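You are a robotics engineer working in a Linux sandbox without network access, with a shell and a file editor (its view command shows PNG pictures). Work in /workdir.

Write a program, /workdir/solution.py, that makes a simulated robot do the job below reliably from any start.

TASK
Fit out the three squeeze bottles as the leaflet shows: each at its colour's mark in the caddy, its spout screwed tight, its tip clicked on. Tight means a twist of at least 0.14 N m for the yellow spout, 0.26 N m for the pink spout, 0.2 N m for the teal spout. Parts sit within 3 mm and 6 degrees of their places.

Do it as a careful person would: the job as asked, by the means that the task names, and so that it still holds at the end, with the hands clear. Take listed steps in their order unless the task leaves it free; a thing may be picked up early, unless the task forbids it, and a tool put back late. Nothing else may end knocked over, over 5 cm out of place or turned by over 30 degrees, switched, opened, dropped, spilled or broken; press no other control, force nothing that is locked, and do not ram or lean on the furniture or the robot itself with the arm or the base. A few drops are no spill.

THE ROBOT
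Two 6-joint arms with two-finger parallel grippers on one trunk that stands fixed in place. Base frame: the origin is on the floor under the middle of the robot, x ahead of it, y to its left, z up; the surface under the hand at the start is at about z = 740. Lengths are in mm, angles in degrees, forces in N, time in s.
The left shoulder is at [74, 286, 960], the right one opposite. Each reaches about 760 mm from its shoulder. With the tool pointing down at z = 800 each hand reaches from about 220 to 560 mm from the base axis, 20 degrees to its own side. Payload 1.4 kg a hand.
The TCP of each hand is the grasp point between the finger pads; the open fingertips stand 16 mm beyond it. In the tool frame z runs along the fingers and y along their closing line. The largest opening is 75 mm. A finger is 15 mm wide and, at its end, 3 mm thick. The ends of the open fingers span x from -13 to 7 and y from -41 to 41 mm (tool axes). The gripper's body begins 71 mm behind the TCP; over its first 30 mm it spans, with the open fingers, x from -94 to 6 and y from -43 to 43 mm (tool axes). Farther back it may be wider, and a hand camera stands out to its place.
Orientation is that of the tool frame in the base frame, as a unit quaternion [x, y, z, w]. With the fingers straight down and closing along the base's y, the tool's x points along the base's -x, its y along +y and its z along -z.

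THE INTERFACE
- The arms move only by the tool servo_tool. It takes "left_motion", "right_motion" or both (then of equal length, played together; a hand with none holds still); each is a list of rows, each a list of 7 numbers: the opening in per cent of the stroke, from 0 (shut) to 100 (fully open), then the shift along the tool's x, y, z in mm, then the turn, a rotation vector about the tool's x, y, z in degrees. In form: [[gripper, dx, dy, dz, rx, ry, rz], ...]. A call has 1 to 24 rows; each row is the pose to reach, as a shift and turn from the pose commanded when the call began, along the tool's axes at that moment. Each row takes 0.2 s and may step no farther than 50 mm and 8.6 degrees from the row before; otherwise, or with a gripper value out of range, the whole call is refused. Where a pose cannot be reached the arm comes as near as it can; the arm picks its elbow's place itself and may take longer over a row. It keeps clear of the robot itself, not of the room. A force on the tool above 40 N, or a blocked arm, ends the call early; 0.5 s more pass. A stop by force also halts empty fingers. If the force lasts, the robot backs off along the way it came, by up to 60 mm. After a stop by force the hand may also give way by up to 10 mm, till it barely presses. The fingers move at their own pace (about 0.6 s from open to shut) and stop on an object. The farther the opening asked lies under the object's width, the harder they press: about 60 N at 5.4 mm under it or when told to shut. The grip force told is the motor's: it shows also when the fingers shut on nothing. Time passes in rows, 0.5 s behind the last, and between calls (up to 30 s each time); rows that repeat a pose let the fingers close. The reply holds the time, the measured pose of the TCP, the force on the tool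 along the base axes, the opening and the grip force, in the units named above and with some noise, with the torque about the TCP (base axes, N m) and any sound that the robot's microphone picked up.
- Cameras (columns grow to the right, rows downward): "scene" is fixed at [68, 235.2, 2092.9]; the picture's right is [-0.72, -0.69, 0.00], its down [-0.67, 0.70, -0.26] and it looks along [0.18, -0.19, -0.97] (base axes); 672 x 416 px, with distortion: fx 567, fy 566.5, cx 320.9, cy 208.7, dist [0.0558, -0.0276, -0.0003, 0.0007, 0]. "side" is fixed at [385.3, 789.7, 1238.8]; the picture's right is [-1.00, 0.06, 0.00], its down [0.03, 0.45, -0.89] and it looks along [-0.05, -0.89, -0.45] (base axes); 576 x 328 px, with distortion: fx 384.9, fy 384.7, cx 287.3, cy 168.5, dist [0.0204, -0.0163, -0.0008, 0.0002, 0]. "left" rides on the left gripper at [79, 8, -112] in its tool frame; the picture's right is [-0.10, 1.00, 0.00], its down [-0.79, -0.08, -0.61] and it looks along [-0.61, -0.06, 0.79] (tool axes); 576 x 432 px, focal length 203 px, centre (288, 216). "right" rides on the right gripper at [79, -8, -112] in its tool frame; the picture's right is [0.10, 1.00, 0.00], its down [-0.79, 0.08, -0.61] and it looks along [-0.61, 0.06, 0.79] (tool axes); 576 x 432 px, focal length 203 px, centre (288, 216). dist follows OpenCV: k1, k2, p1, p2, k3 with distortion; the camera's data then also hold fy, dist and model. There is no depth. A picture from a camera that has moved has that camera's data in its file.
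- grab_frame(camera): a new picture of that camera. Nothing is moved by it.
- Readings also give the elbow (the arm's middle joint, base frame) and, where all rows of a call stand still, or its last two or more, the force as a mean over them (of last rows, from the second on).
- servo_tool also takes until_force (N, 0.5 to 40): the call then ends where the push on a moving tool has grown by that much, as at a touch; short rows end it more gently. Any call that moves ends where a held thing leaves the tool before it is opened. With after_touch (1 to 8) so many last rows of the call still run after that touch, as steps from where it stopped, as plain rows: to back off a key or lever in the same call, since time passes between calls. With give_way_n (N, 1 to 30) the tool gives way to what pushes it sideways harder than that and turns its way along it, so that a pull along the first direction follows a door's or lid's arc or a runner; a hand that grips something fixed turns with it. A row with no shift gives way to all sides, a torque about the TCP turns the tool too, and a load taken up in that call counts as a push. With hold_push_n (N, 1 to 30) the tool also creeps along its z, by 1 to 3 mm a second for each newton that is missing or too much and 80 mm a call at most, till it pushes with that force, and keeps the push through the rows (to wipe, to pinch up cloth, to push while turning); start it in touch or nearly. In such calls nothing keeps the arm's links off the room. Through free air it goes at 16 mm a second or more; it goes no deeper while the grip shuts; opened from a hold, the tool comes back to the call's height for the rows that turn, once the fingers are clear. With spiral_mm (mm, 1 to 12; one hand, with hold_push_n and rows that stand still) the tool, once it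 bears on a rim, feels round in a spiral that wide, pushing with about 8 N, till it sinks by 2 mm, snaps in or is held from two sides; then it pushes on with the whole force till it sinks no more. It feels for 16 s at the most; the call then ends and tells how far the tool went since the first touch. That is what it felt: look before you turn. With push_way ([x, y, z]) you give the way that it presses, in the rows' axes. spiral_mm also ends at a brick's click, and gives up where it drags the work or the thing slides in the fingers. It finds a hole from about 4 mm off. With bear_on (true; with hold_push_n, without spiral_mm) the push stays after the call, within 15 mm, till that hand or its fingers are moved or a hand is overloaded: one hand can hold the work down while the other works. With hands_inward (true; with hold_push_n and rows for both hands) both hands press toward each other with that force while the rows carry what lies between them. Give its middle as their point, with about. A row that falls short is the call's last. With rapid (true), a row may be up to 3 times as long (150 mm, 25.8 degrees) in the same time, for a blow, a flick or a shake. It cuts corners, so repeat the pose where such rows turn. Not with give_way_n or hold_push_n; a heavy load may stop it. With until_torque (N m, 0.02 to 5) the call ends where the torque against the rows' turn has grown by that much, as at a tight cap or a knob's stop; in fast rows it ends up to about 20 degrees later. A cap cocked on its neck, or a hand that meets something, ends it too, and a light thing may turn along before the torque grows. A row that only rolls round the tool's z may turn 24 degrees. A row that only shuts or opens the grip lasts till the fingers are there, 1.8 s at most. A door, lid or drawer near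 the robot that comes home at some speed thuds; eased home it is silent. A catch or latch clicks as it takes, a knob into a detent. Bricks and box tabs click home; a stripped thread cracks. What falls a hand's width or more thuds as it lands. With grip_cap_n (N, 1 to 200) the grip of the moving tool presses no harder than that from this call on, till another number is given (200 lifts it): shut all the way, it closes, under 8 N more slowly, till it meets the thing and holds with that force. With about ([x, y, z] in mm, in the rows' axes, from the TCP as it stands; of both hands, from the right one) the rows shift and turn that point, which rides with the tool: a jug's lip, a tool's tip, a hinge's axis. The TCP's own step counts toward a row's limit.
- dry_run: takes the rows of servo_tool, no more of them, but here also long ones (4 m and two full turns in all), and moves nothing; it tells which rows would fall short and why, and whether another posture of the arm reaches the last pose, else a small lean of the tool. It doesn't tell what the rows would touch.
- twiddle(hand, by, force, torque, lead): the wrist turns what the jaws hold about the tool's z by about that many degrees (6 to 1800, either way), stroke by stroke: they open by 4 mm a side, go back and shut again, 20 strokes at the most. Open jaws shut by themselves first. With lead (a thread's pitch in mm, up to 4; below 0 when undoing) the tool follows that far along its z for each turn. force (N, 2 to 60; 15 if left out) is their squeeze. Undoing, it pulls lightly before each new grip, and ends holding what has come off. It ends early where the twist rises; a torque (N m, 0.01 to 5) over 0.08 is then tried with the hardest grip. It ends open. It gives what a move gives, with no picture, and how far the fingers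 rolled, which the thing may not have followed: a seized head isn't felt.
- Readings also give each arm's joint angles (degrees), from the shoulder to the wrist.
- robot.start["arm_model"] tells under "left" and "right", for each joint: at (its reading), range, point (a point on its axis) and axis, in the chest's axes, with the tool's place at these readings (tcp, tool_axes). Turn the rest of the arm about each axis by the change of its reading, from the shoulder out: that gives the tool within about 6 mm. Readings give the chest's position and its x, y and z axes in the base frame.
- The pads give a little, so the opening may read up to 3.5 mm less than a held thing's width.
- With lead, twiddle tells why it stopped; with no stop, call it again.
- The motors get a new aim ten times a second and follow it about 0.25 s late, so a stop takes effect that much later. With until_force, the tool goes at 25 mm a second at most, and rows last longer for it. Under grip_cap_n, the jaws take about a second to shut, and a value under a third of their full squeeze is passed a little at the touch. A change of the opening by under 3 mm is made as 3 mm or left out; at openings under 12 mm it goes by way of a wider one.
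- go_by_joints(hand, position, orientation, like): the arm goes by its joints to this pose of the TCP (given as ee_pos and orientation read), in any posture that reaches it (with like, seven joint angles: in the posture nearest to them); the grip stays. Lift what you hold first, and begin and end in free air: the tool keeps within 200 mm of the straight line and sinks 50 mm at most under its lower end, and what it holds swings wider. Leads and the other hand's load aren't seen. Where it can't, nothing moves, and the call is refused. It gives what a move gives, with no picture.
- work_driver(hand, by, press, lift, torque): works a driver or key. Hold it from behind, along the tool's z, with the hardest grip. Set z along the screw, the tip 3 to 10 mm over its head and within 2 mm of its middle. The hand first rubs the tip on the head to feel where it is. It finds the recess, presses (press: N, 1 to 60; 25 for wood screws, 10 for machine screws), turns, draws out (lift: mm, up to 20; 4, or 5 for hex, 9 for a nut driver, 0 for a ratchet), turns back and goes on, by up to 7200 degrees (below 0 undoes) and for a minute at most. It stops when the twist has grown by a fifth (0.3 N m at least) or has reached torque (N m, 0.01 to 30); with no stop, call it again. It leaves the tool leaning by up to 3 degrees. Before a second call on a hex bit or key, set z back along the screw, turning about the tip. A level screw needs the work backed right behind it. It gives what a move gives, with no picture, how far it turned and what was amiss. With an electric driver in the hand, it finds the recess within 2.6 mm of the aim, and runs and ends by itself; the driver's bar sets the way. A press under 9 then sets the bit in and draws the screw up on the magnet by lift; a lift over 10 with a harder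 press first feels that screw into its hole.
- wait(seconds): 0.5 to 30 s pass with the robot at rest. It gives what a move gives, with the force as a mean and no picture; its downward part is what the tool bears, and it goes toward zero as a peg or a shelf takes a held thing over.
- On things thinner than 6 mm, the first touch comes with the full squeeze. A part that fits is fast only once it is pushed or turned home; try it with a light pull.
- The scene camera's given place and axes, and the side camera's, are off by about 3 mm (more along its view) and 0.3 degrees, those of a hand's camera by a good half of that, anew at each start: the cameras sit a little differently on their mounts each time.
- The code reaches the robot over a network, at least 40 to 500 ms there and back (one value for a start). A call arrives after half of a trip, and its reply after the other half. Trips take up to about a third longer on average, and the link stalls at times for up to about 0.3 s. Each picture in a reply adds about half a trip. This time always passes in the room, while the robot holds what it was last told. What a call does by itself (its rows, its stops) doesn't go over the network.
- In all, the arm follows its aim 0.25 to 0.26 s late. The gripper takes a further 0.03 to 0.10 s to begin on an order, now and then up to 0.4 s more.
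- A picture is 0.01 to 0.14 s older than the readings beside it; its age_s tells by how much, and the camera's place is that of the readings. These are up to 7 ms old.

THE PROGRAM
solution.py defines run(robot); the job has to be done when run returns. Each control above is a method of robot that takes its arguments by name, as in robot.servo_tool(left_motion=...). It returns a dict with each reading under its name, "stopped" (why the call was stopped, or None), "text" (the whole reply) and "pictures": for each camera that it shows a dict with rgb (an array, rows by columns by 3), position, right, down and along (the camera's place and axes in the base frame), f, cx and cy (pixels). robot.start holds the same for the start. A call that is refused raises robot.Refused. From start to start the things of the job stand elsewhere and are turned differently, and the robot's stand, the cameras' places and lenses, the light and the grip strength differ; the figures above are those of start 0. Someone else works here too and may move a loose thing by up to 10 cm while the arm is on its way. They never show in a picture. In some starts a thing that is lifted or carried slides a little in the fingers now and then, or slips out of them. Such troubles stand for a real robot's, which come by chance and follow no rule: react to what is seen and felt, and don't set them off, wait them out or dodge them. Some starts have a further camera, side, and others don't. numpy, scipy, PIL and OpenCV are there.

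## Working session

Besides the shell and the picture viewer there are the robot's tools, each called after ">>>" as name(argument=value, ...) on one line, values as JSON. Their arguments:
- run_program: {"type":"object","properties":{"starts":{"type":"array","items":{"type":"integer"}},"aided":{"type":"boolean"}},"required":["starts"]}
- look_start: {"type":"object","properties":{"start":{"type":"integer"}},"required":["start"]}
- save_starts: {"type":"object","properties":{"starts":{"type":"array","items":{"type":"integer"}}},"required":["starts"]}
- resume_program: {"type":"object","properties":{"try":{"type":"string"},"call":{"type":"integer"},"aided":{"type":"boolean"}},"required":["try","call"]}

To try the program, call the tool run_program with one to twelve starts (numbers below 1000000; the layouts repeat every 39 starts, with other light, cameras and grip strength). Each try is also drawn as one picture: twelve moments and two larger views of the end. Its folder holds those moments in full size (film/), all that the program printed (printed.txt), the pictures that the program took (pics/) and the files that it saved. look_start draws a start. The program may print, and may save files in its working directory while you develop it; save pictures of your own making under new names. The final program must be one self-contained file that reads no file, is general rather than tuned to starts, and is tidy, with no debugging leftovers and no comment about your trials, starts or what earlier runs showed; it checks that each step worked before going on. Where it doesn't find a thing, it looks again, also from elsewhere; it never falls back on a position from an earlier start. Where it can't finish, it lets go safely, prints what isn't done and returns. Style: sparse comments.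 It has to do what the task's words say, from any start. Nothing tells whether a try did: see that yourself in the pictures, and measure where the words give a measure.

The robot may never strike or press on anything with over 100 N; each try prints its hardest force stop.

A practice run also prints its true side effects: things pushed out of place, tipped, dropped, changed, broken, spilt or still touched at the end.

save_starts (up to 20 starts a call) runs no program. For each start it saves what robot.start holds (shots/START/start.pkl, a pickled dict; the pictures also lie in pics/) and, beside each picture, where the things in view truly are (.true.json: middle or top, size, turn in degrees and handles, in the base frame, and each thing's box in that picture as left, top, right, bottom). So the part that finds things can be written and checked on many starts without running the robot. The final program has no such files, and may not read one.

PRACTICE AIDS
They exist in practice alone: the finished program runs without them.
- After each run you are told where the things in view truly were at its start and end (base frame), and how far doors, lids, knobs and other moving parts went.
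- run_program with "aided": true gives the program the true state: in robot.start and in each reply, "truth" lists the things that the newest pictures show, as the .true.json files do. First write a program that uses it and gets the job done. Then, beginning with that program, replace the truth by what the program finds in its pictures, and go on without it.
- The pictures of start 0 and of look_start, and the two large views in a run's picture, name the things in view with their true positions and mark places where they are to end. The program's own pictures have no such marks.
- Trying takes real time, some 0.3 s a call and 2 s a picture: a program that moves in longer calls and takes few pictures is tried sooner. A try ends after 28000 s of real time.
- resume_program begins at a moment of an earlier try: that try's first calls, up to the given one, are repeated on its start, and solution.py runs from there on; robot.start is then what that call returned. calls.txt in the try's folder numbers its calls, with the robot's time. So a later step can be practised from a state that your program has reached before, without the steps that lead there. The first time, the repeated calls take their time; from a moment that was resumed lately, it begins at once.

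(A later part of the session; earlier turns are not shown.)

View /workdir/v1.png

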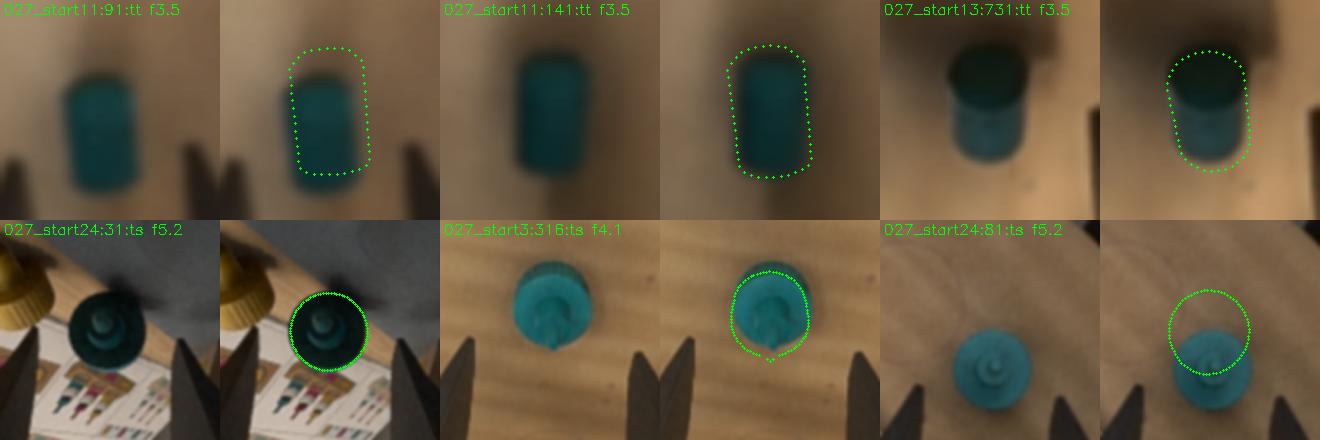

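```bash
cd /workdir/dev; ls src; wc src/*; cat build.py; cat ed.py; cat src/a_*.py src/b_*.py
```

```text
a_geometry.py
b_shapes.py
c_pictures.py
d_arm.py
e_world.py
f_parts.py
g_survey.py
h_plan.py
i_station.py
j_handle.py
k_fit.py
l_run.py
   202    845   5705 src/a_geometry.py
   160    887   6769 src/b_shapes.py
   286   1980  14918 src/c_pictures.py
   269   1640  12930 src/d_arm.py
   366   2200  18659 src/e_world.py
   145    938   7379 src/f_parts.py
   100    505   4236 src/g_survey.py
   210   1455  11087 src/h_plan.py
   170   1129   9007 src/i_station.py
   232   1360  10810 src/j_handle.py
   335   2115  17207 src/k_fit.py
   145    618   5755 src/l_run.py
  2620  15672 124462 total
import glob,sys
def source(upto='z'):
    return ''.join(open(f).read() for f in sorted(glob.glob('/workdir/dev/src/*.py')) if f.split('/')[-1][0]<=upto)
if __name__=='__main__':
    s=source()+''.join('\n\n'+open('/workdir/dev/'+f).read() for f in sys.argv[1:])
    open('/workdir/solution.py','w').write(s); compile(s,'solution.py','exec'); print(len(s.splitlines()),'lines')
def sub(p,a,b):
    p=p if '/' in p else '/workdir/dev/src/'+p
    s=open(p).read(); assert s.count(a)>=1,(p,a); open(p,'w').write(s.replace(a,b))
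def between(p,a,b,new):
    """Replaces from the start of a up to (not including) b."""
    p=p if '/' in p else '/workdir/dev/src/'+p
    s=open(p).read(); i=s.index(a); j=s.index(b,i+1) if b else len(s); open(p,'w').write(s[:i]+new+s[j:])
"""Fits out three squeeze bottles: bottles into the caddy, spouts screwed on, tips clicked on."""
import collections
import copy
import functools
import itertools

import cv2
import numpy as np
from scipy.spatial.transform import Rotation

rad, norm = np.radians, np.linalg.norm

# ---------------------------------------------------------------- geometry

UP = np.array([0.0, 0.0, 1.0])
DOWN = np.diag([-1.0, 1.0, -1.0])


def unit(v):
    return v / norm(v)


def cross(a, b):
    return a[..., [1, 2, 0]] * b[..., [2, 0, 1]] - a[..., [2, 0, 1]] * b[..., [1, 2, 0]]


def rot(v):
    t = norm(v)
    if t < 1e-12:
        return np.eye(3)
    k = np.array([[0, -v[2], v[1]], [v[2], 0, -v[0]], [-v[1], v[0], 0]]) / t
    return np.eye(3) + np.sin(t) * k + (1 - np.cos(t)) * k @ k


def rotvec(R):
    return Rotation.from_matrix(R).as_rotvec()


def rx(a):
    c, s = np.cos(a), np.sin(a)
    return np.array([[1, 0, 0], [0, c, -s], [0, s, c]])


def ry(a):
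    c, s = np.cos(a), np.sin(a)
    return np.array([[c, 0, s], [0, 1, 0], [-s, 0, c]])


def rz(a):
    c, s = np.cos(a), np.sin(a)
    return np.array([[c, -s, 0], [s, c, 0], [0, 0, 1]])


def pose(R, p):
    T = np.eye(4)
    T[:3, :3], T[:3, 3] = R, p
    return T


def inv(T):
    return pose(T[:3, :3].T, -T[:3, :3].T @ T[:3, 3])


def apply(T, P):
    return np.asarray(P, float) @ T[:3, :3].T + T[:3, 3]


def local(T, P):
    return (P - T[:3, 3]) @ T[:3, :3]


def shifted(T, d):
    return pose(T[:3, :3], T[:3, 3] + d)


def lifted(T, mm):
    return shifted(T, UP * mm)


def backed(T, mm):
    return shifted(T, -mm * T[:3, 2])


def bearing(v):
    return np.degrees(np.arctan2(v[1], v[0]))


def angle(u, v):
    return np.degrees(np.arccos(np.clip(u @ v, -1, 1)))


def direction(tilt, heading):
    return rz(rad(heading)) @ ry(rad(tilt)) @ UP


def frame(axis):
    """Axes with z along axis and y level."""
    return rz(np.arctan2(axis[1], axis[0])) @ ry(np.arccos(np.clip(axis[2], -1, 1)))


def attitude(heading, lean=0.0):
    """Tool axes: the camera stands behind the heading and sinks with a positive lean."""
    return rz(rad(heading)) @ ry(-rad(lean)) @ DOWN


def circle(n):
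    t = np.arange(n) * 2 * np.pi / n
    return np.c_[np.cos(t), np.sin(t), np.zeros(n)]


def rectangle(a, b, z=0.0):
    return np.array([[a, -b, z], [a, b, z], [-a, b, z], [-a, -b, z]], float)


def grid(*axes):
    return np.stack(np.meshgrid(*axes, indexing='ij'), -1).reshape(-1, len(axes)).astype(float)


def box_points(low, high, step):
    P = grid(*[np.linspace(a, b, int((b - a) / step) + 2) for a, b in zip(low, high)])
    return P[((P == low) | (P == high)).any(1)]


def box_distance(P, T, half):
    q = np.abs(T[:3, :3].T @ P.T - (T[:3, 3] @ T[:3, :3])[:, None]) - half[:, None]
    return np.sqrt((np.maximum(q, 0) ** 2).sum(0)) + np.minimum(q.max(0), 0)


def pierced(start, ends, low, high):
    """Which of the lines from start to the ends run into one of the boxes."""
    with np.errstate(divide='ignore', invalid='ignore'):
        a, b = (low[:, None] - start) / (ends - start), (high[:, None] - start) / (ends - start)
    entry = np.minimum(a, b).max(2)
    return ((entry < np.maximum(a, b).min(2)) & (entry > 0) & (entry < 1)).any(0)


def distances(A, B):
    """From each point of A to each point of B."""
    return np.sqrt(np.abs((A * A) @ np.ones((3, 1)) + (B * B) @ np.ones(3) - 2 * A @ B.T))


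# ---------------------------------------------------------------- arm kinematics

SIDE = {'left': 1.0, 'right': -1.0}
UPPER_ARM, FOREARM, WRIST_DROP = 264.0, np.array([245.0, 0.0, 60.0]), 74.0
TCP_FROM_KNUCKLE = np.array([44.0, 0.0, 166.3])
LOW = rad([-148, -88, -88, -178, -88, -118])
HIGH = rad([148, 118, 85, -2, 88, 118])


def arm_base(hand):
    return np.array([60.0, 300.0 * SIDE[hand], 960.0])


def chain(hand, a):
    """A point on each joint's axis, those axes and the tool's pose, for the joint angles a."""
    R1 = rz(a[0])
    R4 = R1 @ ry(a[1] + a[2] + a[3])
    R5 = R4 @ rx(a[4])
    R = R5 @ rz(a[5]) @ DOWN
    base = arm_base(hand)
    shoulder = base + 20 * R1[:, 0]
    elbow = shoulder + UPPER_ARM * (R1 @ ry(a[1]))[:, 2]
    wrist = elbow + R1 @ ry(a[1] + a[2]) @ FOREARM
    knuckle = wrist - WRIST_DROP * R4[:, 2]
    return (np.array([base, shoulder, elbow, wrist, knuckle, knuckle]),
            np.array([UP, R1[:, 1], R1[:, 1], R1[:, 1], R4[:, 0], R5[:, 2]]),
            pose(R, knuckle + R @ TCP_FROM_KNUCKLE))


def fk(hand, a):
    return chain(hand, a)[2]


def jacobian(hand, a, point):
    origins, axes, _ = chain(hand, a)
    return np.vstack([cross(axes, point - origins).T, axes.T])


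def ik(hand, T):
    """Elbow-up joint angles for a tool pose; None where it is too far or too near."""
    w = T[:3, 3] - T[:3, :3] @ TCP_FROM_KNUCKLE - arm_base(hand)
    yaw = np.arctan2(w[1], w[0])
    M = rz(-yaw) @ T[:3, :3] @ DOWN
    pitch = np.arctan2(M[0, 2], M[2, 2])
    r = np.hypot(w[0], w[1]) - 20 + WRIST_DROP * np.sin(pitch)
    z = w[2] + WRIST_DROP * np.cos(pitch)
    d, fore = np.hypot(r, z), norm(FOREARM)
    if not 60 < d < UPPER_ARM + fore - 0.5:
        return None
    upper = np.arctan2(r, z) - np.arccos((UPPER_ARM ** 2 + d * d - fore ** 2) / (2 * UPPER_ARM * d))
    lower = np.arctan2(FOREARM[2], FOREARM[0]) - np.arctan2(z - UPPER_ARM * np.cos(upper), r - UPPER_ARM * np.sin(upper))
    return np.array([yaw, upper, lower - upper, pitch - lower,
                     np.arcsin(np.clip(-M[1, 2], -1, 1)), np.arctan2(M[1, 0], M[1, 1])])


def leeway(a):
    """Degrees left to the nearest joint limit or to the stretched elbow."""
    if a is None:
        return -90.0
    return np.degrees(min((a - LOW).min(), (HIGH - a).min(), a[2] + rad(62)))



# ---------------------------------------------------------------- shapes of the things

TABLE, BOARD_TOP = 740.0, 749.0
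SAFE_STRIP = 165.0  # how far before the board's middle things are safely on the table
BOARD_HALF = np.array([280.0, 100.0, 4.5])
CADDY_HALF = np.array([100.0, 36.0, 18.0])
HOLE_RADIUS, HOLE_DEPTH = 22.5, 28.0
HOLES = {'pink': 0.0, 'yellow': -62.0, 'teal': 62.0}
TWIST = {'pink': 0.26, 'yellow': 0.14, 'teal': 0.2}
SHEET, SHEET_HALF = pose(rx(rad(61.1)), [0, 63, 132.5]), np.array([210.0, 151.0, 2.0])
STAND, STAND_HALF = pose(np.eye(3), [-138, 0, 770]), np.array([316.0, 441.0, 96.0])
TRUNK, TRUNK_HALF = pose(np.eye(3), [0, 0, 1100]), np.array([70.0, 200.0, 250.0])
SHOULDERS, SHOULDERS_HALF = pose(np.eye(3), [20, 0, 940]), np.array([100.0, 360.0, 90.0])
LABEL, SPOUT_BORE = (40.3, 69.8), 14.0


class Shape:
    """A solid of revolution, as convex sections of (height, radius), with the tilts at which it can rest."""

    def __init__(self, name, sections, rests, coloured=None):
        self.name, self.rests = name, rests
        self.sections = [np.array(s, float) for s in sections]
        self.length = self.sections[-1][-1, 0]
        self.radius = self.sections[0][:, 1].max()
        self.span = np.hypot(self.length / 2, self.radius)
        self.rings = [self.surface(s, 40) for s in self.sections]
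        self.coloured = [self.surface(s, 16) for s in coloured or sections]
        heights = [np.linspace(s[0, 0], s[-1, 0], int(np.ptp(s[:, 0]) / 9) + 2) for s in self.sections]
        self.cloud = np.vstack([self.surface(zip(h, np.interp(h, *s.T)), 16) for h, s in zip(heights, self.sections)])

    @staticmethod
    def surface(profile, n):
        return np.vstack([circle(n) * r + UP * h for h, r in profile])

    def radius_at(self, h):
        return max(np.interp(h, *s.T, left=0, right=0) for s in self.sections)

    def distance(self, P):
        r, h = np.hypot(P[:, 0], P[:, 1]), P[:, 2]
        pairs = [(r - np.interp(h, *s.T), np.maximum(s[0, 0] - h, h - s[-1, 0])) for s in self.sections]
        return np.min([np.hypot(np.maximum(a, 0), np.maximum(b, 0)) + np.minimum(np.maximum(a, b), 0)
                       for a, b in pairs], 0)


BOTTLE = Shape('bottle', [[(0, 19.5), (2, 21.4), (78, 21.4), (83, 19.8), (88, 16), (90.5, 13)], [(90.5, 12.6), (103, 12.6), (105, 13.1)]], (0, 90, 180),
               coloured=[[(LABEL[0], 21.4), (LABEL[1], 21.4)]])
SPOUT = Shape('spout', [[(0, 15.8), (15, 15.9), (15.9, 15.3)], [(15.9, 6.7), (30, 5.8)], [(30, 2.8), (37, 2.8), (42, 1.5)]], (0, 90, 118))
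TIP = Shape('tip', [[(0, 6.2), (17, 6.2), (18.9, 4.5)]], (0, 90, 180))


class Caddy:
    """The caddy's shape about its middle."""

    name = 'caddy'
    cloud = box_points(-CADDY_HALF, CADDY_HALF, 16)

    @staticmethod
    def distance(P):
        radial = np.hypot(np.minimum(np.abs(P[:, 0]), np.abs(np.abs(P[:, 0]) - HOLES['teal'])), P[:, 1])
        hollow = np.minimum(HOLE_RADIUS - radial, P[:, 2] - CADDY_HALF[2] + HOLE_DEPTH)
        return np.maximum(box_distance(P, np.eye(4), CADDY_HALF), hollow)


# The fingers, as rows of (z, rear edge x, thickness); their front edge is straight.
FINGER = np.array([(15.5, -3, 2.5), (12, -6, 3.5), (5, -13, 4.3), (-10, -27, 7.3), (-25, -42, 12.6),
                   (-40, -63, 19), (-46, -78, 21.4), (-51, -92, 24), (-62, -92, 24)])
FINGER_FRONT = 6.5
PAD = ((-7.5, 0, 0), (7.5, 3, 16))
FINGERTIP_ALLOWANCE = 3.5
HAND_BOXES = [((-94, -45, -88), (7, 45, -62)), ((-75, -31, -200), (-13, 31, -88))]


def finger_points(heights, step):
    """Points on the finger of the tool's +y side, with the jaws shut."""
    rows = []
    for z in heights:
        rear, thick = (np.interp(-z, -FINGER[:, 0], FINGER[:, i]) for i in (1, 2))
        rows.append(grid(np.linspace(rear, FINGER_FRONT, int((FINGER_FRONT - rear) / step) + 2), [0, thick], [z]))
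    return np.vstack(rows)


def both_fingers(P, opening):
    P = P + [0, opening / 2, 0]
    return [P, P * [1, -1, 1]]


FINGER_CLOUD = np.vstack([box_points(*PAD, 6), finger_points([5, 0], 7), finger_points([-7, -15, -24, -33, -42, -51, -62], 14)])
FINGER_PIECES = [finger_points(z, 200) for z in ([15.5, 12, 5, -10], [-10, -25, -40], [-40, -51, -62])]
HAND_CLOUD = {hand: np.vstack([box_points(*b, 22) for b in HAND_BOXES]
                              + [box_points((72, 8 * s - 13, -136), (98, 8 * s + 13, -109), 14),
                                 box_points((-13, 8 * s - 12, -140), (72, 8 * s + 12, -118), 25)])
              for hand, s in SIDE.items()}


def hand_points(hand, opening):
    return np.concatenate(both_fingers(FINGER_CLOUD, opening) + [HAND_CLOUD[hand]])


def hand_boxes(opening):
    """The low and the high corners of boxes that cover the hand's body, its camera and the finger of the +y side."""
    boxes = HAND_BOXES + [((-13, -21, -140), (98, 21, -109))]
    boxes += [((rear, opening / 2, z), (FINGER_FRONT, opening / 2 + thick, top))
              for top, (z, rear, thick) in zip(FINGER[:-1, 0], FINGER[1:])]
    return np.transpose(boxes, (1, 0, 2))


def hand_distance(P, opening):
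    """Distance from the hand, for points in its tool's axes."""
    low, high = hand_boxes(opening).transpose(0, 2, 1)[..., None]
    Q = np.array([P[:, 0], np.abs(P[:, 1]), P[:, 2]])[:, None]
    q = np.maximum(low - Q, Q - high)
    return (np.sqrt((np.maximum(q, 0) ** 2).sum(0)) + np.minimum(q.max(0), 0)).min(0)


def hand_pieces(opening):
    """Convex pieces that make up a hand."""
    return [side for piece in FINGER_PIECES for side in both_fingers(piece, opening)] + [box_points(*b, 20) for b in HAND_BOXES]


BALL_RADII = np.array([48.0] * 6 + [42.0] * 4 + [40.0, 42.0])


def arm_balls(hand, a):
    """Centres and radii of balls that cover the arm's links."""
    (_, shoulder, elbow, wrist, knuckle, _), axes, _ = chain(hand, a)
    steps = np.arange(5)[:, None]
    return np.concatenate([shoulder + (elbow - shoulder) * steps / 4, elbow + (wrist - elbow) * (steps + 1) / 5,
                           [knuckle, knuckle + 60 * axes[4]]]), BALL_RADII


class Part:
    def __init__(self, colour, shape):
        self.colour, self.shape = colour, shape
        self.moves, self.failed = 0, []
        self.forget()

    def forget(self):
        self.T = self.on_caddy = None
        self.ends_known, self.evidence = self.shape is not TIP, 0.0
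        self.turn, self.snapped, self.done = 0.0, False, False

    def __str__(self):
        return f'{self.colour} {self.shape.name}'.strip()

    def point(self, h):
        return self.T[:3, 3] + h * self.T[:3, 2]

    @property
    def middle(self):
        return self.point(self.shape.length / 2)

    @property
    def axis(self):
        return self.T[:3, 2]

    @property
    def tilt(self):
        return angle(self.axis, UP)
```

```bash
cd /workdir/dev; cat src/c_*.py src/d_*.py
```

```text
# ---------------------------------------------------------------- pictures

RED, BLUE, GREY, WOOD, TINT = np.array([[1, 0, 0], [0, 0, 1], [-1, 0, 1], [1.5, 0, -1], [-1, 2, -1]], np.float32)
COLOUR = {'yellow': np.array([0.8, 0.59, 0.08]), 'pink': np.array([0.88, 0.2, 0.42]), 'teal': np.array([0.12, 0.66, 0.72])}


class Shot:
    """A hand camera's picture with the place that it was taken from."""

    def __init__(self, picture):
        self.rgb = cv2.GaussianBlur(picture['rgb'].astype(np.float32), (0, 0), 0.6)
        U, _, V = np.linalg.svd(np.array([picture['right'], picture['down'], picture['along']]).T)
        self.T = pose(U @ V, picture['position'])
        self.f, self.centre = picture['f'], np.array([picture['cx'], picture['cy']]) - 0.5
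        self.size = np.array(self.rgb.shape[1::-1])
        self.covered = np.zeros(self.rgb.shape[:2], np.uint8)
        self.solids, self.boxes, self.masks, self.found = [], [], {}, {}
        self.lit = (self.rgb.sum(2) > 55).astype(np.uint8)
        self.faintest = np.clip(4 * np.median(np.abs((self.rgb[::4, 2::4] - self.rgb[::4, :-2:4]) @ TINT)), 3.5, 9)

    @property
    def eye(self):
        return self.T[:3, 3]

    def project(self, P):
        c = local(self.T, P)
        return self.centre + self.f * c[..., :2] / np.maximum(c[..., 2:], 1.0)

    def ray(self, uv):
        return unit(self.T[:3, :3] @ np.r_[(uv - self.centre) / self.f, 1])

    def slope(self, P, normal):
        """Pixels that each point's image moves along its normal for a millimetre along each base axis."""
        c = local(self.T, P)
        return np.c_[normal, -(normal * c[:, :2]).sum(1) / c[:, 2]] * self.f / c[:, 2:] @ self.T[:3, :3].T

    def sample(self, uv, image=None):
        uv = np.atleast_2d(uv).astype(np.float32)
        flat = uv if uv.ndim == 3 else uv[:, None]
        values = cv2.remap(self.rgb if image is None else image, flat[..., 0], flat[..., 1], cv2.INTER_LINEAR,
                           borderMode=cv2.BORDER_REPLICATE)
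        return values if uv.ndim == 3 else values[:, 0]

    def in_clear(self, uv):
        inside = ((uv > 1) & (uv < self.size - 2)).all(-1)
        at = np.clip(np.round(uv).astype(int), 0, self.size - 1)
        return inside & (self.covered[at[..., 1], at[..., 0]] == 0)

    def cover(self, pieces, rim):
        """Marks what the given convex pieces of the robot hide."""
        mask = np.zeros_like(self.covered)
        for P in pieces:
            P = P[local(self.T, P)[:, 2] > 8]
            if len(P) > 2:
                cv2.fillConvexPoly(mask, cv2.convexHull(np.clip(self.project(P), -3000, 3000).round().astype(np.int32)), 1)
        self.covered |= cv2.dilate(mask, cv2.getStructuringElement(cv2.MORPH_ELLIPSE, (2 * rim + 1,) * 2))

    def sees(self, P, but=(), rim=1.5):
        """Tells for each point whether it is in the picture, with neither robot nor known thing before it."""
        seen = self.in_clear(self.project(P)) & (local(self.T, P)[:, 2] > 20)
        for name, T, low, high in self.boxes:
            seen &= name in but or ~pierced(local(T, self.eye), local(T, P), low, high)
        for thing, T in self.solids:
            if thing in but or not seen.any():
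                continue
            start, end = local(T, self.eye), local(T, P[seen])
            way = (end - start) / norm(end - start, axis=1, keepdims=True)
            middle, span = UP * thing.shape.length / 2, thing.shape.span
            along = way @ (middle - start)
            near = norm(start + way * along[:, None] - middle, axis=1) < span + rim
            if near.any():
                steps = np.minimum(along[near, None] + np.linspace(-span, span, 15), norm(end - start, axis=1)[near, None])
                gaps = thing.shape.distance((start + way[near, None] * steps[..., None]).reshape(-1, 3))
                near[near] = gaps.reshape(-1, 15).min(1) < rim
                seen[seen] = ~near
        return seen

    def normals(self, P, along, outward):
        uv = self.project(P)
        t, out = self.project(P + 0.1 * along) - uv, self.project(P + 0.1 * outward) - uv
        n = np.c_[t[:, 1], -t[:, 0]] / (norm(t, axis=1, keepdims=True) + 1e-9)
        return n * np.sign((n * out).sum(1))[:, None]

    def edges(self, P, normal, weights, reach, least=12.0, shift=0.0):
        """Offsets along the normals to where the weighted colour falls off, and which of them were found."""
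        if not len(P):
            return np.zeros(0), np.zeros(0, bool)
        steps = np.arange(-reach - 1.5, reach + 1.51, 0.5)
        uv = (self.project(P) + shift)[:, None] + steps[:, None] * normal[:, None]
        aside = normal[:, None, ::-1] * [0.9, -0.9]
        values = (sum(self.sample(uv + k * aside) for k in (-1, 0, 1)) * np.reshape(weights, (-1, 1, 3))).sum(2) / 3
        drop, steps = values[:, :-4] - values[:, 4:], steps[2:-2]
        score = drop * self.in_clear(uv[:, 2:-2]) * np.exp(-0.5 * (steps / reach) ** 2)
        k, i = score[:, 1:-1].argmax(1) + 1, np.arange(len(P))
        before, peak, after = drop[i, k - 1], drop[i, k], drop[i, k + 1]
        offset = steps[k] + 0.25 * (before - after) / np.minimum(before - 2 * peak + after, -1e-6)
        return offset, (peak > least) & (score[i, k] > 0) & (peak >= before) & (peak >= after)

    def against(self, colour, uv):
        """Weights that bring out a colour and are blind to what lies at these pixels, in light or shade."""
        behind = self.sample(uv) + 10 if len(uv) else np.zeros((0, 3))
        behind /= norm(behind, axis=1, keepdims=True)
        weights = COLOUR[colour] - behind * (behind @ COLOUR[colour])[:, None]
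        return weights * np.minimum(0.7 / (weights ** 2).sum(1, keepdims=True).clip(0.01), 2.45 / norm(weights, axis=1, keepdims=True).clip(0.1))

    def colour_mask(self, colour):
        if not self.masks:
            total = self.rgb.sum(2) + 30
            tint, warmth = self.rgb @ TINT / total, self.rgb @ -GREY / total
            usable = self.lit > self.covered
            tint -= np.median(tint[usable][::7])
            found = {'yellow': (tint > 0.065) & (warmth > 0.25), 'pink': tint < -0.28, 'teal': (tint > 0.075) & (warmth < -0.05)}
            self.masks = {name: (mask & usable).astype(np.uint8) for name, mask in found.items()}
        return self.masks[colour]


def trust(residual, scale):
    return 1 / (1 + (residual / scale) ** 2) ** 2


def polyline(corners, step):
    """Points along a level, anticlockwise outline, with their ways along it and out of it."""
    P, along = [], []
    for a, b in zip(corners, np.roll(corners, -1, 0)):
        n = max(int(norm(b - a) / step), 1)
        P.append(a + np.outer((np.arange(n) + 0.5) / n, b - a))
        along.append(np.tile(unit(b - a), (n, 1)))
    along = np.vstack(along)
    return np.vstack(P), along, cross(along, UP)


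def outline(shot, shape, T):
    """Points of a part's outline in a picture, their outward normals there, and which lie on its coloured surface."""
    hulls = []
    for ring in shape.rings:
        P = apply(T, ring)
        uv = shot.project(P).astype(np.float32)
        order = cv2.convexHull(uv, returnPoints=False)[:, 0]
        hulls.append((P[order], uv[order]))
    points, normals = [], []
    for k, (P, uv) in enumerate(hulls):
        side = np.roll(uv, -1, 0) - uv
        length = norm(side, axis=1) + 1e-6
        ends = np.cumsum(length)
        at = np.linspace(0, ends[-1], int(np.clip(ends[-1] / 1.5, 16, 140)), endpoint=False)
        i = np.searchsorted(ends, at, side='right')
        share = ((at - ends[i] + length[i]) / length[i])[:, None]
        Q, q = P[i] + share * (np.roll(P, -1, 0) - P)[i], uv[i] + share * side[i]
        free = np.ones(len(Q), bool)
        for _, other in hulls[:k] + hulls[k + 1:]:
            way = np.roll(other, -1, 0) - other
            out = np.c_[way[:, 1], -way[:, 0]] / (norm(way, axis=1, keepdims=True) + 1e-6)
            free &= (q @ out.T - (other * out).sum(1)).max(1) > 1
        points.append(Q[free])
        normals.append((np.c_[side[i, 1], -side[i, 0]] / length[i, None])[free])
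    P, n = np.vstack(points), np.vstack(normals)
    if shape is not BOTTLE:
        return P, n, np.ones(len(P), bool)
    h = local(T, P)[:, 2]
    coloured = (h > LABEL[0]) & (h < LABEL[1])
    for height, sign in zip(LABEL, (-1, 1)):
        radial = circle(60) @ T[:3, :3].T
        rim = apply(T, UP * height) + radial * BOTTLE.radius
        front = ((shot.eye - rim) * radial).sum(1) > 0.2 * norm(shot.eye - rim, axis=1)
        P = np.vstack([P, rim[front]])
        n = np.vstack([n, shot.normals(rim[front], cross(radial[front], T[:3, 2]), sign * T[:3, 2])])
        coloured = np.r_[coloured, np.ones(front.sum(), bool)]
    return P, n, coloured


def paint(shot, shape, T, corner, size):
    """The coloured surface of a part, as it would show in a window of the picture."""
    mask = np.zeros(size[::-1], np.uint8)
    for P in shape.coloured:
        uv = shot.project(apply(T, P)) - corner
        out = uv - uv.mean(0)
        uv = ((uv - 0.45 * out / (norm(out, axis=1, keepdims=True) + 1e-6)) * 8).round().astype(np.int32)
        cv2.fillConvexPoly(mask, cv2.convexHull(uv), 1, shift=3)
    h = local(T, shot.eye)[2]
    if shape is BOTTLE and not LABEL[0] < h < LABEL[1]:
        cv2.fillConvexPoly(mask, cv2.convexHull(uv[:16] if h < LABEL[0] else uv[16:]), 0, shift=3)
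    return mask


def in_view(shot, part, P, n):
    """Which points of a part's outline are seen, and not against something of its own colour."""
    seen = shot.sees(P, but=(part,))
    for other, T in shot.solids:
        if other is not part and other.colour == part.colour and local(shot.T, T[:3, 3])[2] > 60 and len(P):
            seen &= shot.sample(shot.project(P) + 2 * n, paint(shot, other.shape, T, 0, shot.size)) == 0
    return seen


def showing(shot, part, T):
    """The share of a part's outline that is in view, how many pixels just inside should show its colour, and how many do."""
    if local(shot.T, T[:3, 3])[2] < 60:
        return 0.0, 0, 0
    P, n, coloured = outline(shot, part.shape, T)
    seen = in_view(shot, part, P, n)
    inside = (shot.project(P) - 2 * n)[seen & coloured]
    if len(inside):
        inside = inside[shot.sample(inside, cv2.erode(paint(shot, part.shape, T, 0, shot.size), np.ones((3, 3)))) > 0]
    return seen.mean(), len(inside), shot.sample(inside, shot.colour_mask(part.colour)).sum() if len(inside) else 0


def overlap(shot, part, T):
    """How well a part at T covers the patch of its colour there, from 0 to 1."""
    painted = paint(shot, part.shape, T, 0, shot.size)
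    free = cv2.dilate(painted, np.ones((25, 25))) & (shot.lit > shot.covered)
    for other, place in shot.solids:
        if other is not part and other.colour == part.colour and local(shot.T, place[:3, 3])[2] > 60:
            free &= painted | 1 - cv2.dilate(paint(shot, other.shape, place, 0, shot.size), np.ones((3, 3)))
    mask = shot.colour_mask(part.colour)
    return (painted & mask & free).sum() / (((painted | mask) & free).sum() + 1)


def moved(T, twist, about):
    R = rot(twist[3:])
    return pose(R @ T[:3, :3], about + twist[:3] + R @ (T[:3, 3] - about))


def fit_part(part, T, shots, prior, reaches=(4, 2.5, 1.5, 1.5), doubt=0.7):
    """Moves a part's outline onto the edges in the pictures; gives its pose and the share of the outline found.

    Each picture may slip by as much as its camera's place is in doubt (mm)."""
    shape, count = part.shape, 6 + 2 * len(shots)
    slips, share = np.zeros(count - 6), 0.0
    stiffness = np.repeat([(norm(shot.eye - T[:3, 3]) / shot.f / d) ** 2
                           for shot, d in zip(shots, np.broadcast_to(doubt, len(shots)))], 2)
    for reach in reaches:
        middle = apply(T, UP * shape.length / 2)
        rows, offsets, weights, tried = [], [], [], 0.0
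        for i, shot in enumerate(shots):
            P, n, coloured = outline(shot, shape, T)
            seen = in_view(shot, part, P, n)
            P, n, coloured = P[seen], n[seen], coloured[seen]
            slip = slips[2 * i:2 * i + 2]
            contrast = shot.against(part.colour, shot.project(P) + slip + (reach + 1) * n)
            offset, ok = shot.edges(P, n, np.where(coloured[:, None], contrast, BLUE), reach, shot.faintest, slip)
            g, weight = shot.slope(P[ok], n[ok]), np.where(coloured, 2.0, 0.7)
            J = np.zeros((len(g), count))
            J[:, :6], J[:, 6 + 2 * i:8 + 2 * i] = np.c_[g, cross(P[ok] - middle, g)], n[ok]
            rows.append(J)
            offsets.append(offset[ok])
            weights.append(weight[ok])
            tried += weight.sum()
        J, offset, weight = np.vstack(rows), np.concatenate(offsets), np.concatenate(weights)
        base = prior(T)
        K = np.zeros((len(base), count))
        for j, nudge in enumerate(np.diag([0.01] * 3 + [0.001] * 3)):
            K[:, j] = (prior(moved(T, nudge, middle)) - base) / nudge[j]
        held_back = K.T @ K + np.diag(np.r_[[0.01] * 3, [10.0] * 3, stiffness])
        pull, step = K.T @ base + np.r_[np.zeros(6), stiffness * slips], np.zeros(count)
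        for scale in (reach, reach / 2, reach / 2):
            w = weight * trust(J @ step - offset, scale)
            step = np.linalg.solve(J.T @ (J * w[:, None]) + held_back, J.T @ (w * offset) - pull)
        share = weight @ np.exp(-0.5 * ((J @ step - offset) / 0.7) ** 2) / max(tried, 24)
        step[3:6] -= T[:3, 2] * (step[3:6] @ T[:3, 2])
        T, slips = moved(T, step[:6], middle), slips + step[6:]
    return T, share


def calibrate_mount(shot, opening):
    """The camera's place on the hand, from the fingers' outline in a picture whose pose is given in tool axes."""
    z = np.arange(13.0, -46, -1.0)
    edge = np.c_[np.full(len(z), FINGER_FRONT), np.interp(-z, -FINGER[:, 0], FINGER[:, 2]), z]
    P = np.vstack(both_fingers(edge, opening))
    along = np.vstack([np.gradient(side, axis=0) for side in both_fingers(edge, opening)])
    outward = np.sign(P * [0, 1, 0])
    ends = np.vstack(both_fingers(grid([FINGER_FRONT], [0.6, 1.0, 1.4, 1.8], [FINGER[0, 0] - 0.5]), opening))
    rail = grid([FINGER_FRONT], np.sign(shot.eye[1]) * np.arange(5, 26, 2), [-64])
    P = np.vstack([P, ends, rail])
    along = np.vstack([along, np.tile([0, 1.0, 0], (len(ends) + len(rail), 1))])
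    outward = np.vstack([outward, np.tile(UP, (len(ends) + len(rail), 1))])
    given = shot.eye.copy()
    for reach in (10, 7, 4, 3, 2, 2):
        n = shot.normals(P, along, outward)
        offset, ok = shot.edges(P, n, -RED, reach, 8.0)
        J, shift = -shot.slope(P[ok], n[ok]), np.zeros(3)
        for scale in (reach, reach / 2):
            w = trust(J @ shift - offset[ok], scale)
            shift = np.linalg.solve(J.T @ (J * w[:, None]) + np.eye(3) / 3, J.T @ (w * offset[ok]) + (given - shot.eye) / 3)
        shot.T = shifted(shot.T, shift)
    return shot.T


# ---------------------------------------------------------------- moving an arm

FRICTION = rad([0.35, 1.2, 0.9, 0.7, 0.55, 0.55])
STICK_SLIP = rad([0.12, 0.5, 0.35, 0.15, 0.13, 0.13])
BACKLASH = rad(0.13)
STIFFNESS = np.array([80.0, 80, 80, 10, 10, 10]) * 1000
# Spread of an arm's errors: joint offsets, base shift and tilt, tool shift and turn, and the joints' passing play.
ARM_SPREAD = np.r_[rad([2.0] * 6), [6.0] * 3, rad([0.3] * 2), [1.5] * 3, rad([0.6] * 3), rad([0.16] * 6)]
LEVER_LENGTHS = np.array([500.0, 550, 400, 240, 180, 120])
PAD_MIDDLE = np.array([0.0, 0.0, 9.0])
Body = collections.namedtuple('Body', 'centres radii tool tool_read width')


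class Trouble(Exception):
    """A step went wrong; the scene has to be looked at again."""


class Shifted(Trouble):
    """A part lies a little otherwise than planned for."""


def between(A, B, step, turn=7.0):
    """Poses on the straight way from A to B."""
    shift, spin = B[:3, 3] - A[:3, 3], rotvec(B[:3, :3] @ A[:3, :3].T)
    n = int(max(norm(shift) / step, np.degrees(norm(spin)) / turn)) + 1
    return [pose(rot(spin * s) @ A[:3, :3], A[:3, 3] + shift * s) for s in np.arange(1, n + 1) / n]


def search_way(from_start, from_goal, free):
    """Grows ways from both ends at random till two of them can be joined."""
    random = np.random.default_rng(0)
    ends = np.array([from_start[0][0], from_goal[0][0]])
    for ways, others in [(from_start, from_goal), (from_goal, from_start)] * 400:
        aim = random.uniform(ends.min(0) - rad([35, 50, 40, 40, 40, 30]), ends.max(0) + rad([35, 0, 20, 40, 40, 30]))
        way = min(ways, key=lambda way: norm(way[-1] - aim))
        a = way[-1] + (aim - way[-1]) * min(1, 0.5 / norm(aim - way[-1]))
        if leeway(a) > 1 and free(way[-1], a):
            ways.append(way + [a])
            other = min(others, key=lambda way: norm(way[-1] - a))
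            if free(a, other[-1]):
                return (ways[-1] + other[::-1])[::1 if ways is from_start else -1][1:]
    return None


class Arm:
    def __init__(self, world, hand, error):
        self.world, self.hand, self.error = world, hand, error
        self.aim = self.read()
        self.opening = 75.0
        self.held = self.grasp = self.steadies = None
        self.lag = {1: FRICTION.copy(), -1: -FRICTION}
        self.last_way = np.zeros(6)
        self.seen_at = self.joints
        self.camera = self.given_camera = self.blank = None

    def reading(self, name):
        return np.array(self.world.reply[f'{self.hand}_{name}'], float)

    def read(self):
        return pose(Rotation.from_quat(self.reading('orientation')).as_matrix(), self.reading('ee_pos'))

    @property
    def joints(self):
        a = ik(self.hand, self.read())
        if a is None:
            q, s = self.reading('joint angles'), SIDE[self.hand]
            a = rad([-s * q[0], q[1], q[3] - 90, q[4] - 90, s * (q[5] - 90), s * q[6]])
        return a - BACKLASH * self.last_way

    @property
    def width(self):
        return float(self.reading('gripper_width'))

    @property
    def engaged(self):
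        return self.held or self.steadies

    def tool(self, a=None, error=None):
        """The tool's true pose."""
        e = self.error if error is None else error
        T = fk(self.hand, (self.joints if a is None else a) + e[:6] + e[17:])
        return moved(T, np.r_[e[6:11], 0], arm_base(self.hand)) @ pose(rot(e[14:17]), e[11:14])

    def solve(self, T):
        """The joint angles that bring the tool truly to T, or None."""
        e, base = self.error, arm_base(self.hand)
        a = ik(self.hand, inv(moved(np.eye(4), np.r_[e[6:11], 0], base)) @ T @ inv(pose(rot(e[14:17]), e[11:14])))
        return None if a is None else a - e[:6] - e[17:]

    def body(self, a=None, width=None):
        """What the other arm has to keep clear of."""
        a = self.joints if a is None else a
        return Body(*arm_balls(self.hand, a), self.tool(a), fk(self.hand, a), width or self.width)

    def levers(self, a, point):
        """How a point of the tool shifts and turns with each joint."""
        a = a + self.error[:6]
        return jacobian(self.hand, a, apply(fk(self.hand, a), point))

    def send(self, aims, **options):
        """Plays poses as rows; tells whether all of them ran."""
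        if self.aim is None:
            self.regain()
        dense = []
        for T in aims:
            dense += between(dense[-1] if dense else self.aim, T, 48, 8.4)
        while dense:
            part, dense = dense[:24], dense[24:]
            steps = [inv(self.aim) @ T for T in part]
            rows = [[self.opening / 0.75, *D[:3, 3].tolist(), *np.degrees(rotvec(D[:3, :3])).tolist()] for D in steps]
            reply = self.world.call('servo_tool', **{self.hand + '_motion': rows}, **options)
            self.aim = part[-1]
            if reply['stopped'] or any('out of reach' in key for key in reply):
                note('STOPPED', reply['stopped'], [v for key, v in reply.items() if 'out of reach' in key])
                self.aim = None
                return False
        return True

    def regain(self):
        """After a stop the commanded pose is unknown: gives it anew."""
        T = self.read()
        self.world.call('go_by_joints', hand=self.hand, position=T[:3, 3].tolist(),
                        orientation=Rotation.from_matrix(T[:3, :3]).as_quat().tolist())
        self.aim = T

    def follow(self, path, rest=3, learn=True, press=0.0):
        """Moves through joint angles, each joint led by as much as its friction holds it back.

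        The soft joints are led on farther so as to press down by so many newtons (one value, or one a row)."""
        if self.aim is None:
            self.regain()
        start = self.joints
        turned, way, aims = start.copy(), np.zeros(6), []
        idle = start + BACKLASH * self.last_way + (self.lag[1] + self.lag[-1]) / 2
        for a, force in zip(path, np.broadcast_to(press, len(path))):
            moving = np.abs(a - turned) > rad(0.12)
            way[moving], turned[moving] = np.sign(a - turned)[moving], a[moving]
            led = np.where(way == 0, idle, turned + np.where(way > 0, self.lag[1], self.lag[-1]) + BACKLASH * way)
            if force:
                led = led - force * self.levers(a, PAD_MIDDLE)[2] / STIFFNESS
            aims.append(fk(self.hand, np.clip(led, LOW, HIGH)))
        if not self.send(aims + aims[-1:] * rest):
            raise Trouble(f'the {self.hand} arm was stopped')
        stirred = np.abs(self.joints - start) > rad(0.1)
        self.last_way = np.where(stirred & (way != 0), way, self.last_way)
        if learn and rest > 1 and not (self.held and self.held.shape is Caddy):
            short = turned - self.joints
            for s in (1, -1):
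                change = np.where(stirred, 0.35 * short, s * rad(0.15)) * (way == s)
                self.lag[s] = s * np.clip(s * (self.lag[s] + change), 0.1 * FRICTION, 2.5 * FRICTION)

    def straight(self, A, B, step):
        """Joint angles on the straight way from A to B, as far as the arm reaches."""
        return list(itertools.takewhile(lambda a: leeway(a) > -1, map(self.solve, between(A, B, step))))

    def line(self, T, step, partly=False):
        path = self.straight(self.tool(), T, step)
        if not partly and leeway(self.solve(T)) <= -1:
            raise Trouble('a straight move is out of reach')
        if path:
            self.follow(path)

    def bear(self, *forces):
        """Stays where it is and presses down by these forces in turn."""
        self.follow([self.joints] * len(forces), rest=2, learn=False, press=forces)

    def route(self, start, goal, room):
        """Joint angles by which the arm, with what it holds, gets from start to goal clear of everything."""
        other = self.world.other(self)
        given = dict(but=(self.held, other.held), opening=max(self.width, 0 if self.held else self.opening),
                     beside=other.body(), load=self.held and apply(self.grasp, self.held.shape.cloud))
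        ends = [(a, self.world.gaps(self, a, **given) - 1) for a in (start, goal)]
        ends = [(a, np.minimum(gaps, max(gaps.min(), 0) + room / 3)) for a, gaps in ends]

        def free(a, b):
            sweep, share, spare = np.abs(b - a) @ LEVER_LENGTHS + 1, 0.0, 0.0
            while share < 1:
                share = min(share + max(spare, 24) / sweep, 1.0)
                q = a + (b - a) * share
                need = np.minimum(*[gaps + np.degrees(np.abs(q - end).max()) * room / 30 for end, gaps in ends])
                spare = (self.world.gaps(self, q, **given) - np.minimum(need, room)).min()
                if spare < 0:
                    return False
            return True

        def raised(a):
            T = self.tool(a)
            above = [self.solve(W) for W in (lifted(T, 40), backed(T, 50), lifted(T, 90), lifted(T, 150))]
            folded = [a + rad([0, -t, t / 2, t / 2, 0, 0]) for t in (12, 25, 45)] + [a - rad([0, t, 0, 0, 0, 0]) for t in (12, 25)]
            return [a] + [q for q in above + folded if leeway(q) > 1 and free(a, q)]

        if free(start, goal):
            return [goal]
        near_start, near_goal = raised(start), raised(goal)
        for a, b in sorted(itertools.product(near_start, near_goal), key=lambda p: norm(p[0] - start) + norm(p[1] - goal)):
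            if free(a, b):
                return [a, b, goal]
        return search_way([[start, a] for a in near_start], [[goal, b] for b in near_goal], free) if room < 10 else None

    def travel(self, goal):
        """Goes to these joint angles if there is a free way; tells whether there was."""
        stops = self.route(self.joints, goal, 18)
        if not stops and self.world.other(self).park(insist=False):
            stops = self.route(self.joints, goal, 18)
        stops = stops or self.route(self.joints, goal, 7)
        if not stops: note('NO WAY', np.degrees(self.joints), np.degrees(goal))
        if stops:
            self.pass_through(stops, 3)
        return bool(stops)

    def pass_through(self, stops, rest):
        path = [self.joints]
        for b in stops:
            a = path[-1]
            ends = np.array([fk(self.hand, q)[:3, 3] for q in np.linspace(a, b, 6)])
            n = max(norm(np.diff(ends, axis=0), axis=1).sum() / (22 if self.held else 30), np.degrees(norm(b - a)) / 6)
            if n > 0.01:
                s = np.linspace(0, 1, int(n) + 3)[1:]
                path += [a + (b - a) * share for share in (s + s * s * (3 - 2 * s)) / 2]
        self.follow(path[1:] or path, rest)

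    def park(self, insist=True):
        """Folds a free arm out of the way, after the other one if need be; tells whether it moved."""
        goal = rad([40 * SIDE[self.hand], 0, 0, -10, 0, 0])
        if self.engaged or np.abs(self.joints - goal).max() < rad(5):
            return False
        stops = self.route(self.joints, goal, 18)
        if not stops and insist and self.world.other(self).park(insist=False):
            return self.park(insist=False)
        stops = stops or self.route(self.joints, goal, 7)
        if stops:
            self.pass_through(stops, 1)
        return bool(stops)

    def settle(self, T, within, point=PAD_MIDDLE, way=UP, along=1.0, tries=5):
        """Works a point of the tool toward its place at the pose T; gives the miss that is left.

        A miss along the given way counts only by the share along, and a turn about the upright hardly at all."""
        W = np.diag([1.0, 1, 1, 20, 20, 8])
        W[:3, :3] -= (1 - along) * np.outer(way, way)
        for left in range(tries, -1, -1):
            now, a = self.tool(), self.joints
            miss = W @ np.r_[apply(T, point) - apply(now, point), rotvec(T[:3, :3] @ now[:3, :3].T)]
            if not left or max(norm(miss[:3]), norm(miss[3:]) - 0.2) < within:
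                break
            J, options = W @ self.levers(a, point), []
            for chosen in list(itertools.product((0, 1), repeat=6))[1:]:
                step = np.linalg.solve((J * chosen).T @ (J * chosen) + 20 * np.eye(6), (J * chosen).T @ miss)
                if (np.abs(step) > rad(0.12)).sum() == sum(chosen):
                    options.append((norm(J @ step - miss) ** 2 + norm(J * STICK_SLIP * chosen) ** 2, step))
            if not options:
                break
            step = min(options, key=lambda o: o[0])[1]
            self.follow([a + step * share for share in ((0.5, 1) if np.abs(step).max() > rad(0.8) else (1,))], rest=2)
        return norm(miss[:3])

    def grip(self, opening, **options):
        if self.aim is None:
            self.regain()
        self.opening = opening
        self.send([self.aim] * 2, **options)
        return self.width

    def release(self, opening, retreat):
        self.grip(min(opening, 75.0))
        self.steadies = None
        self.line(backed(self.tool(), retreat), 7, partly=True)
```

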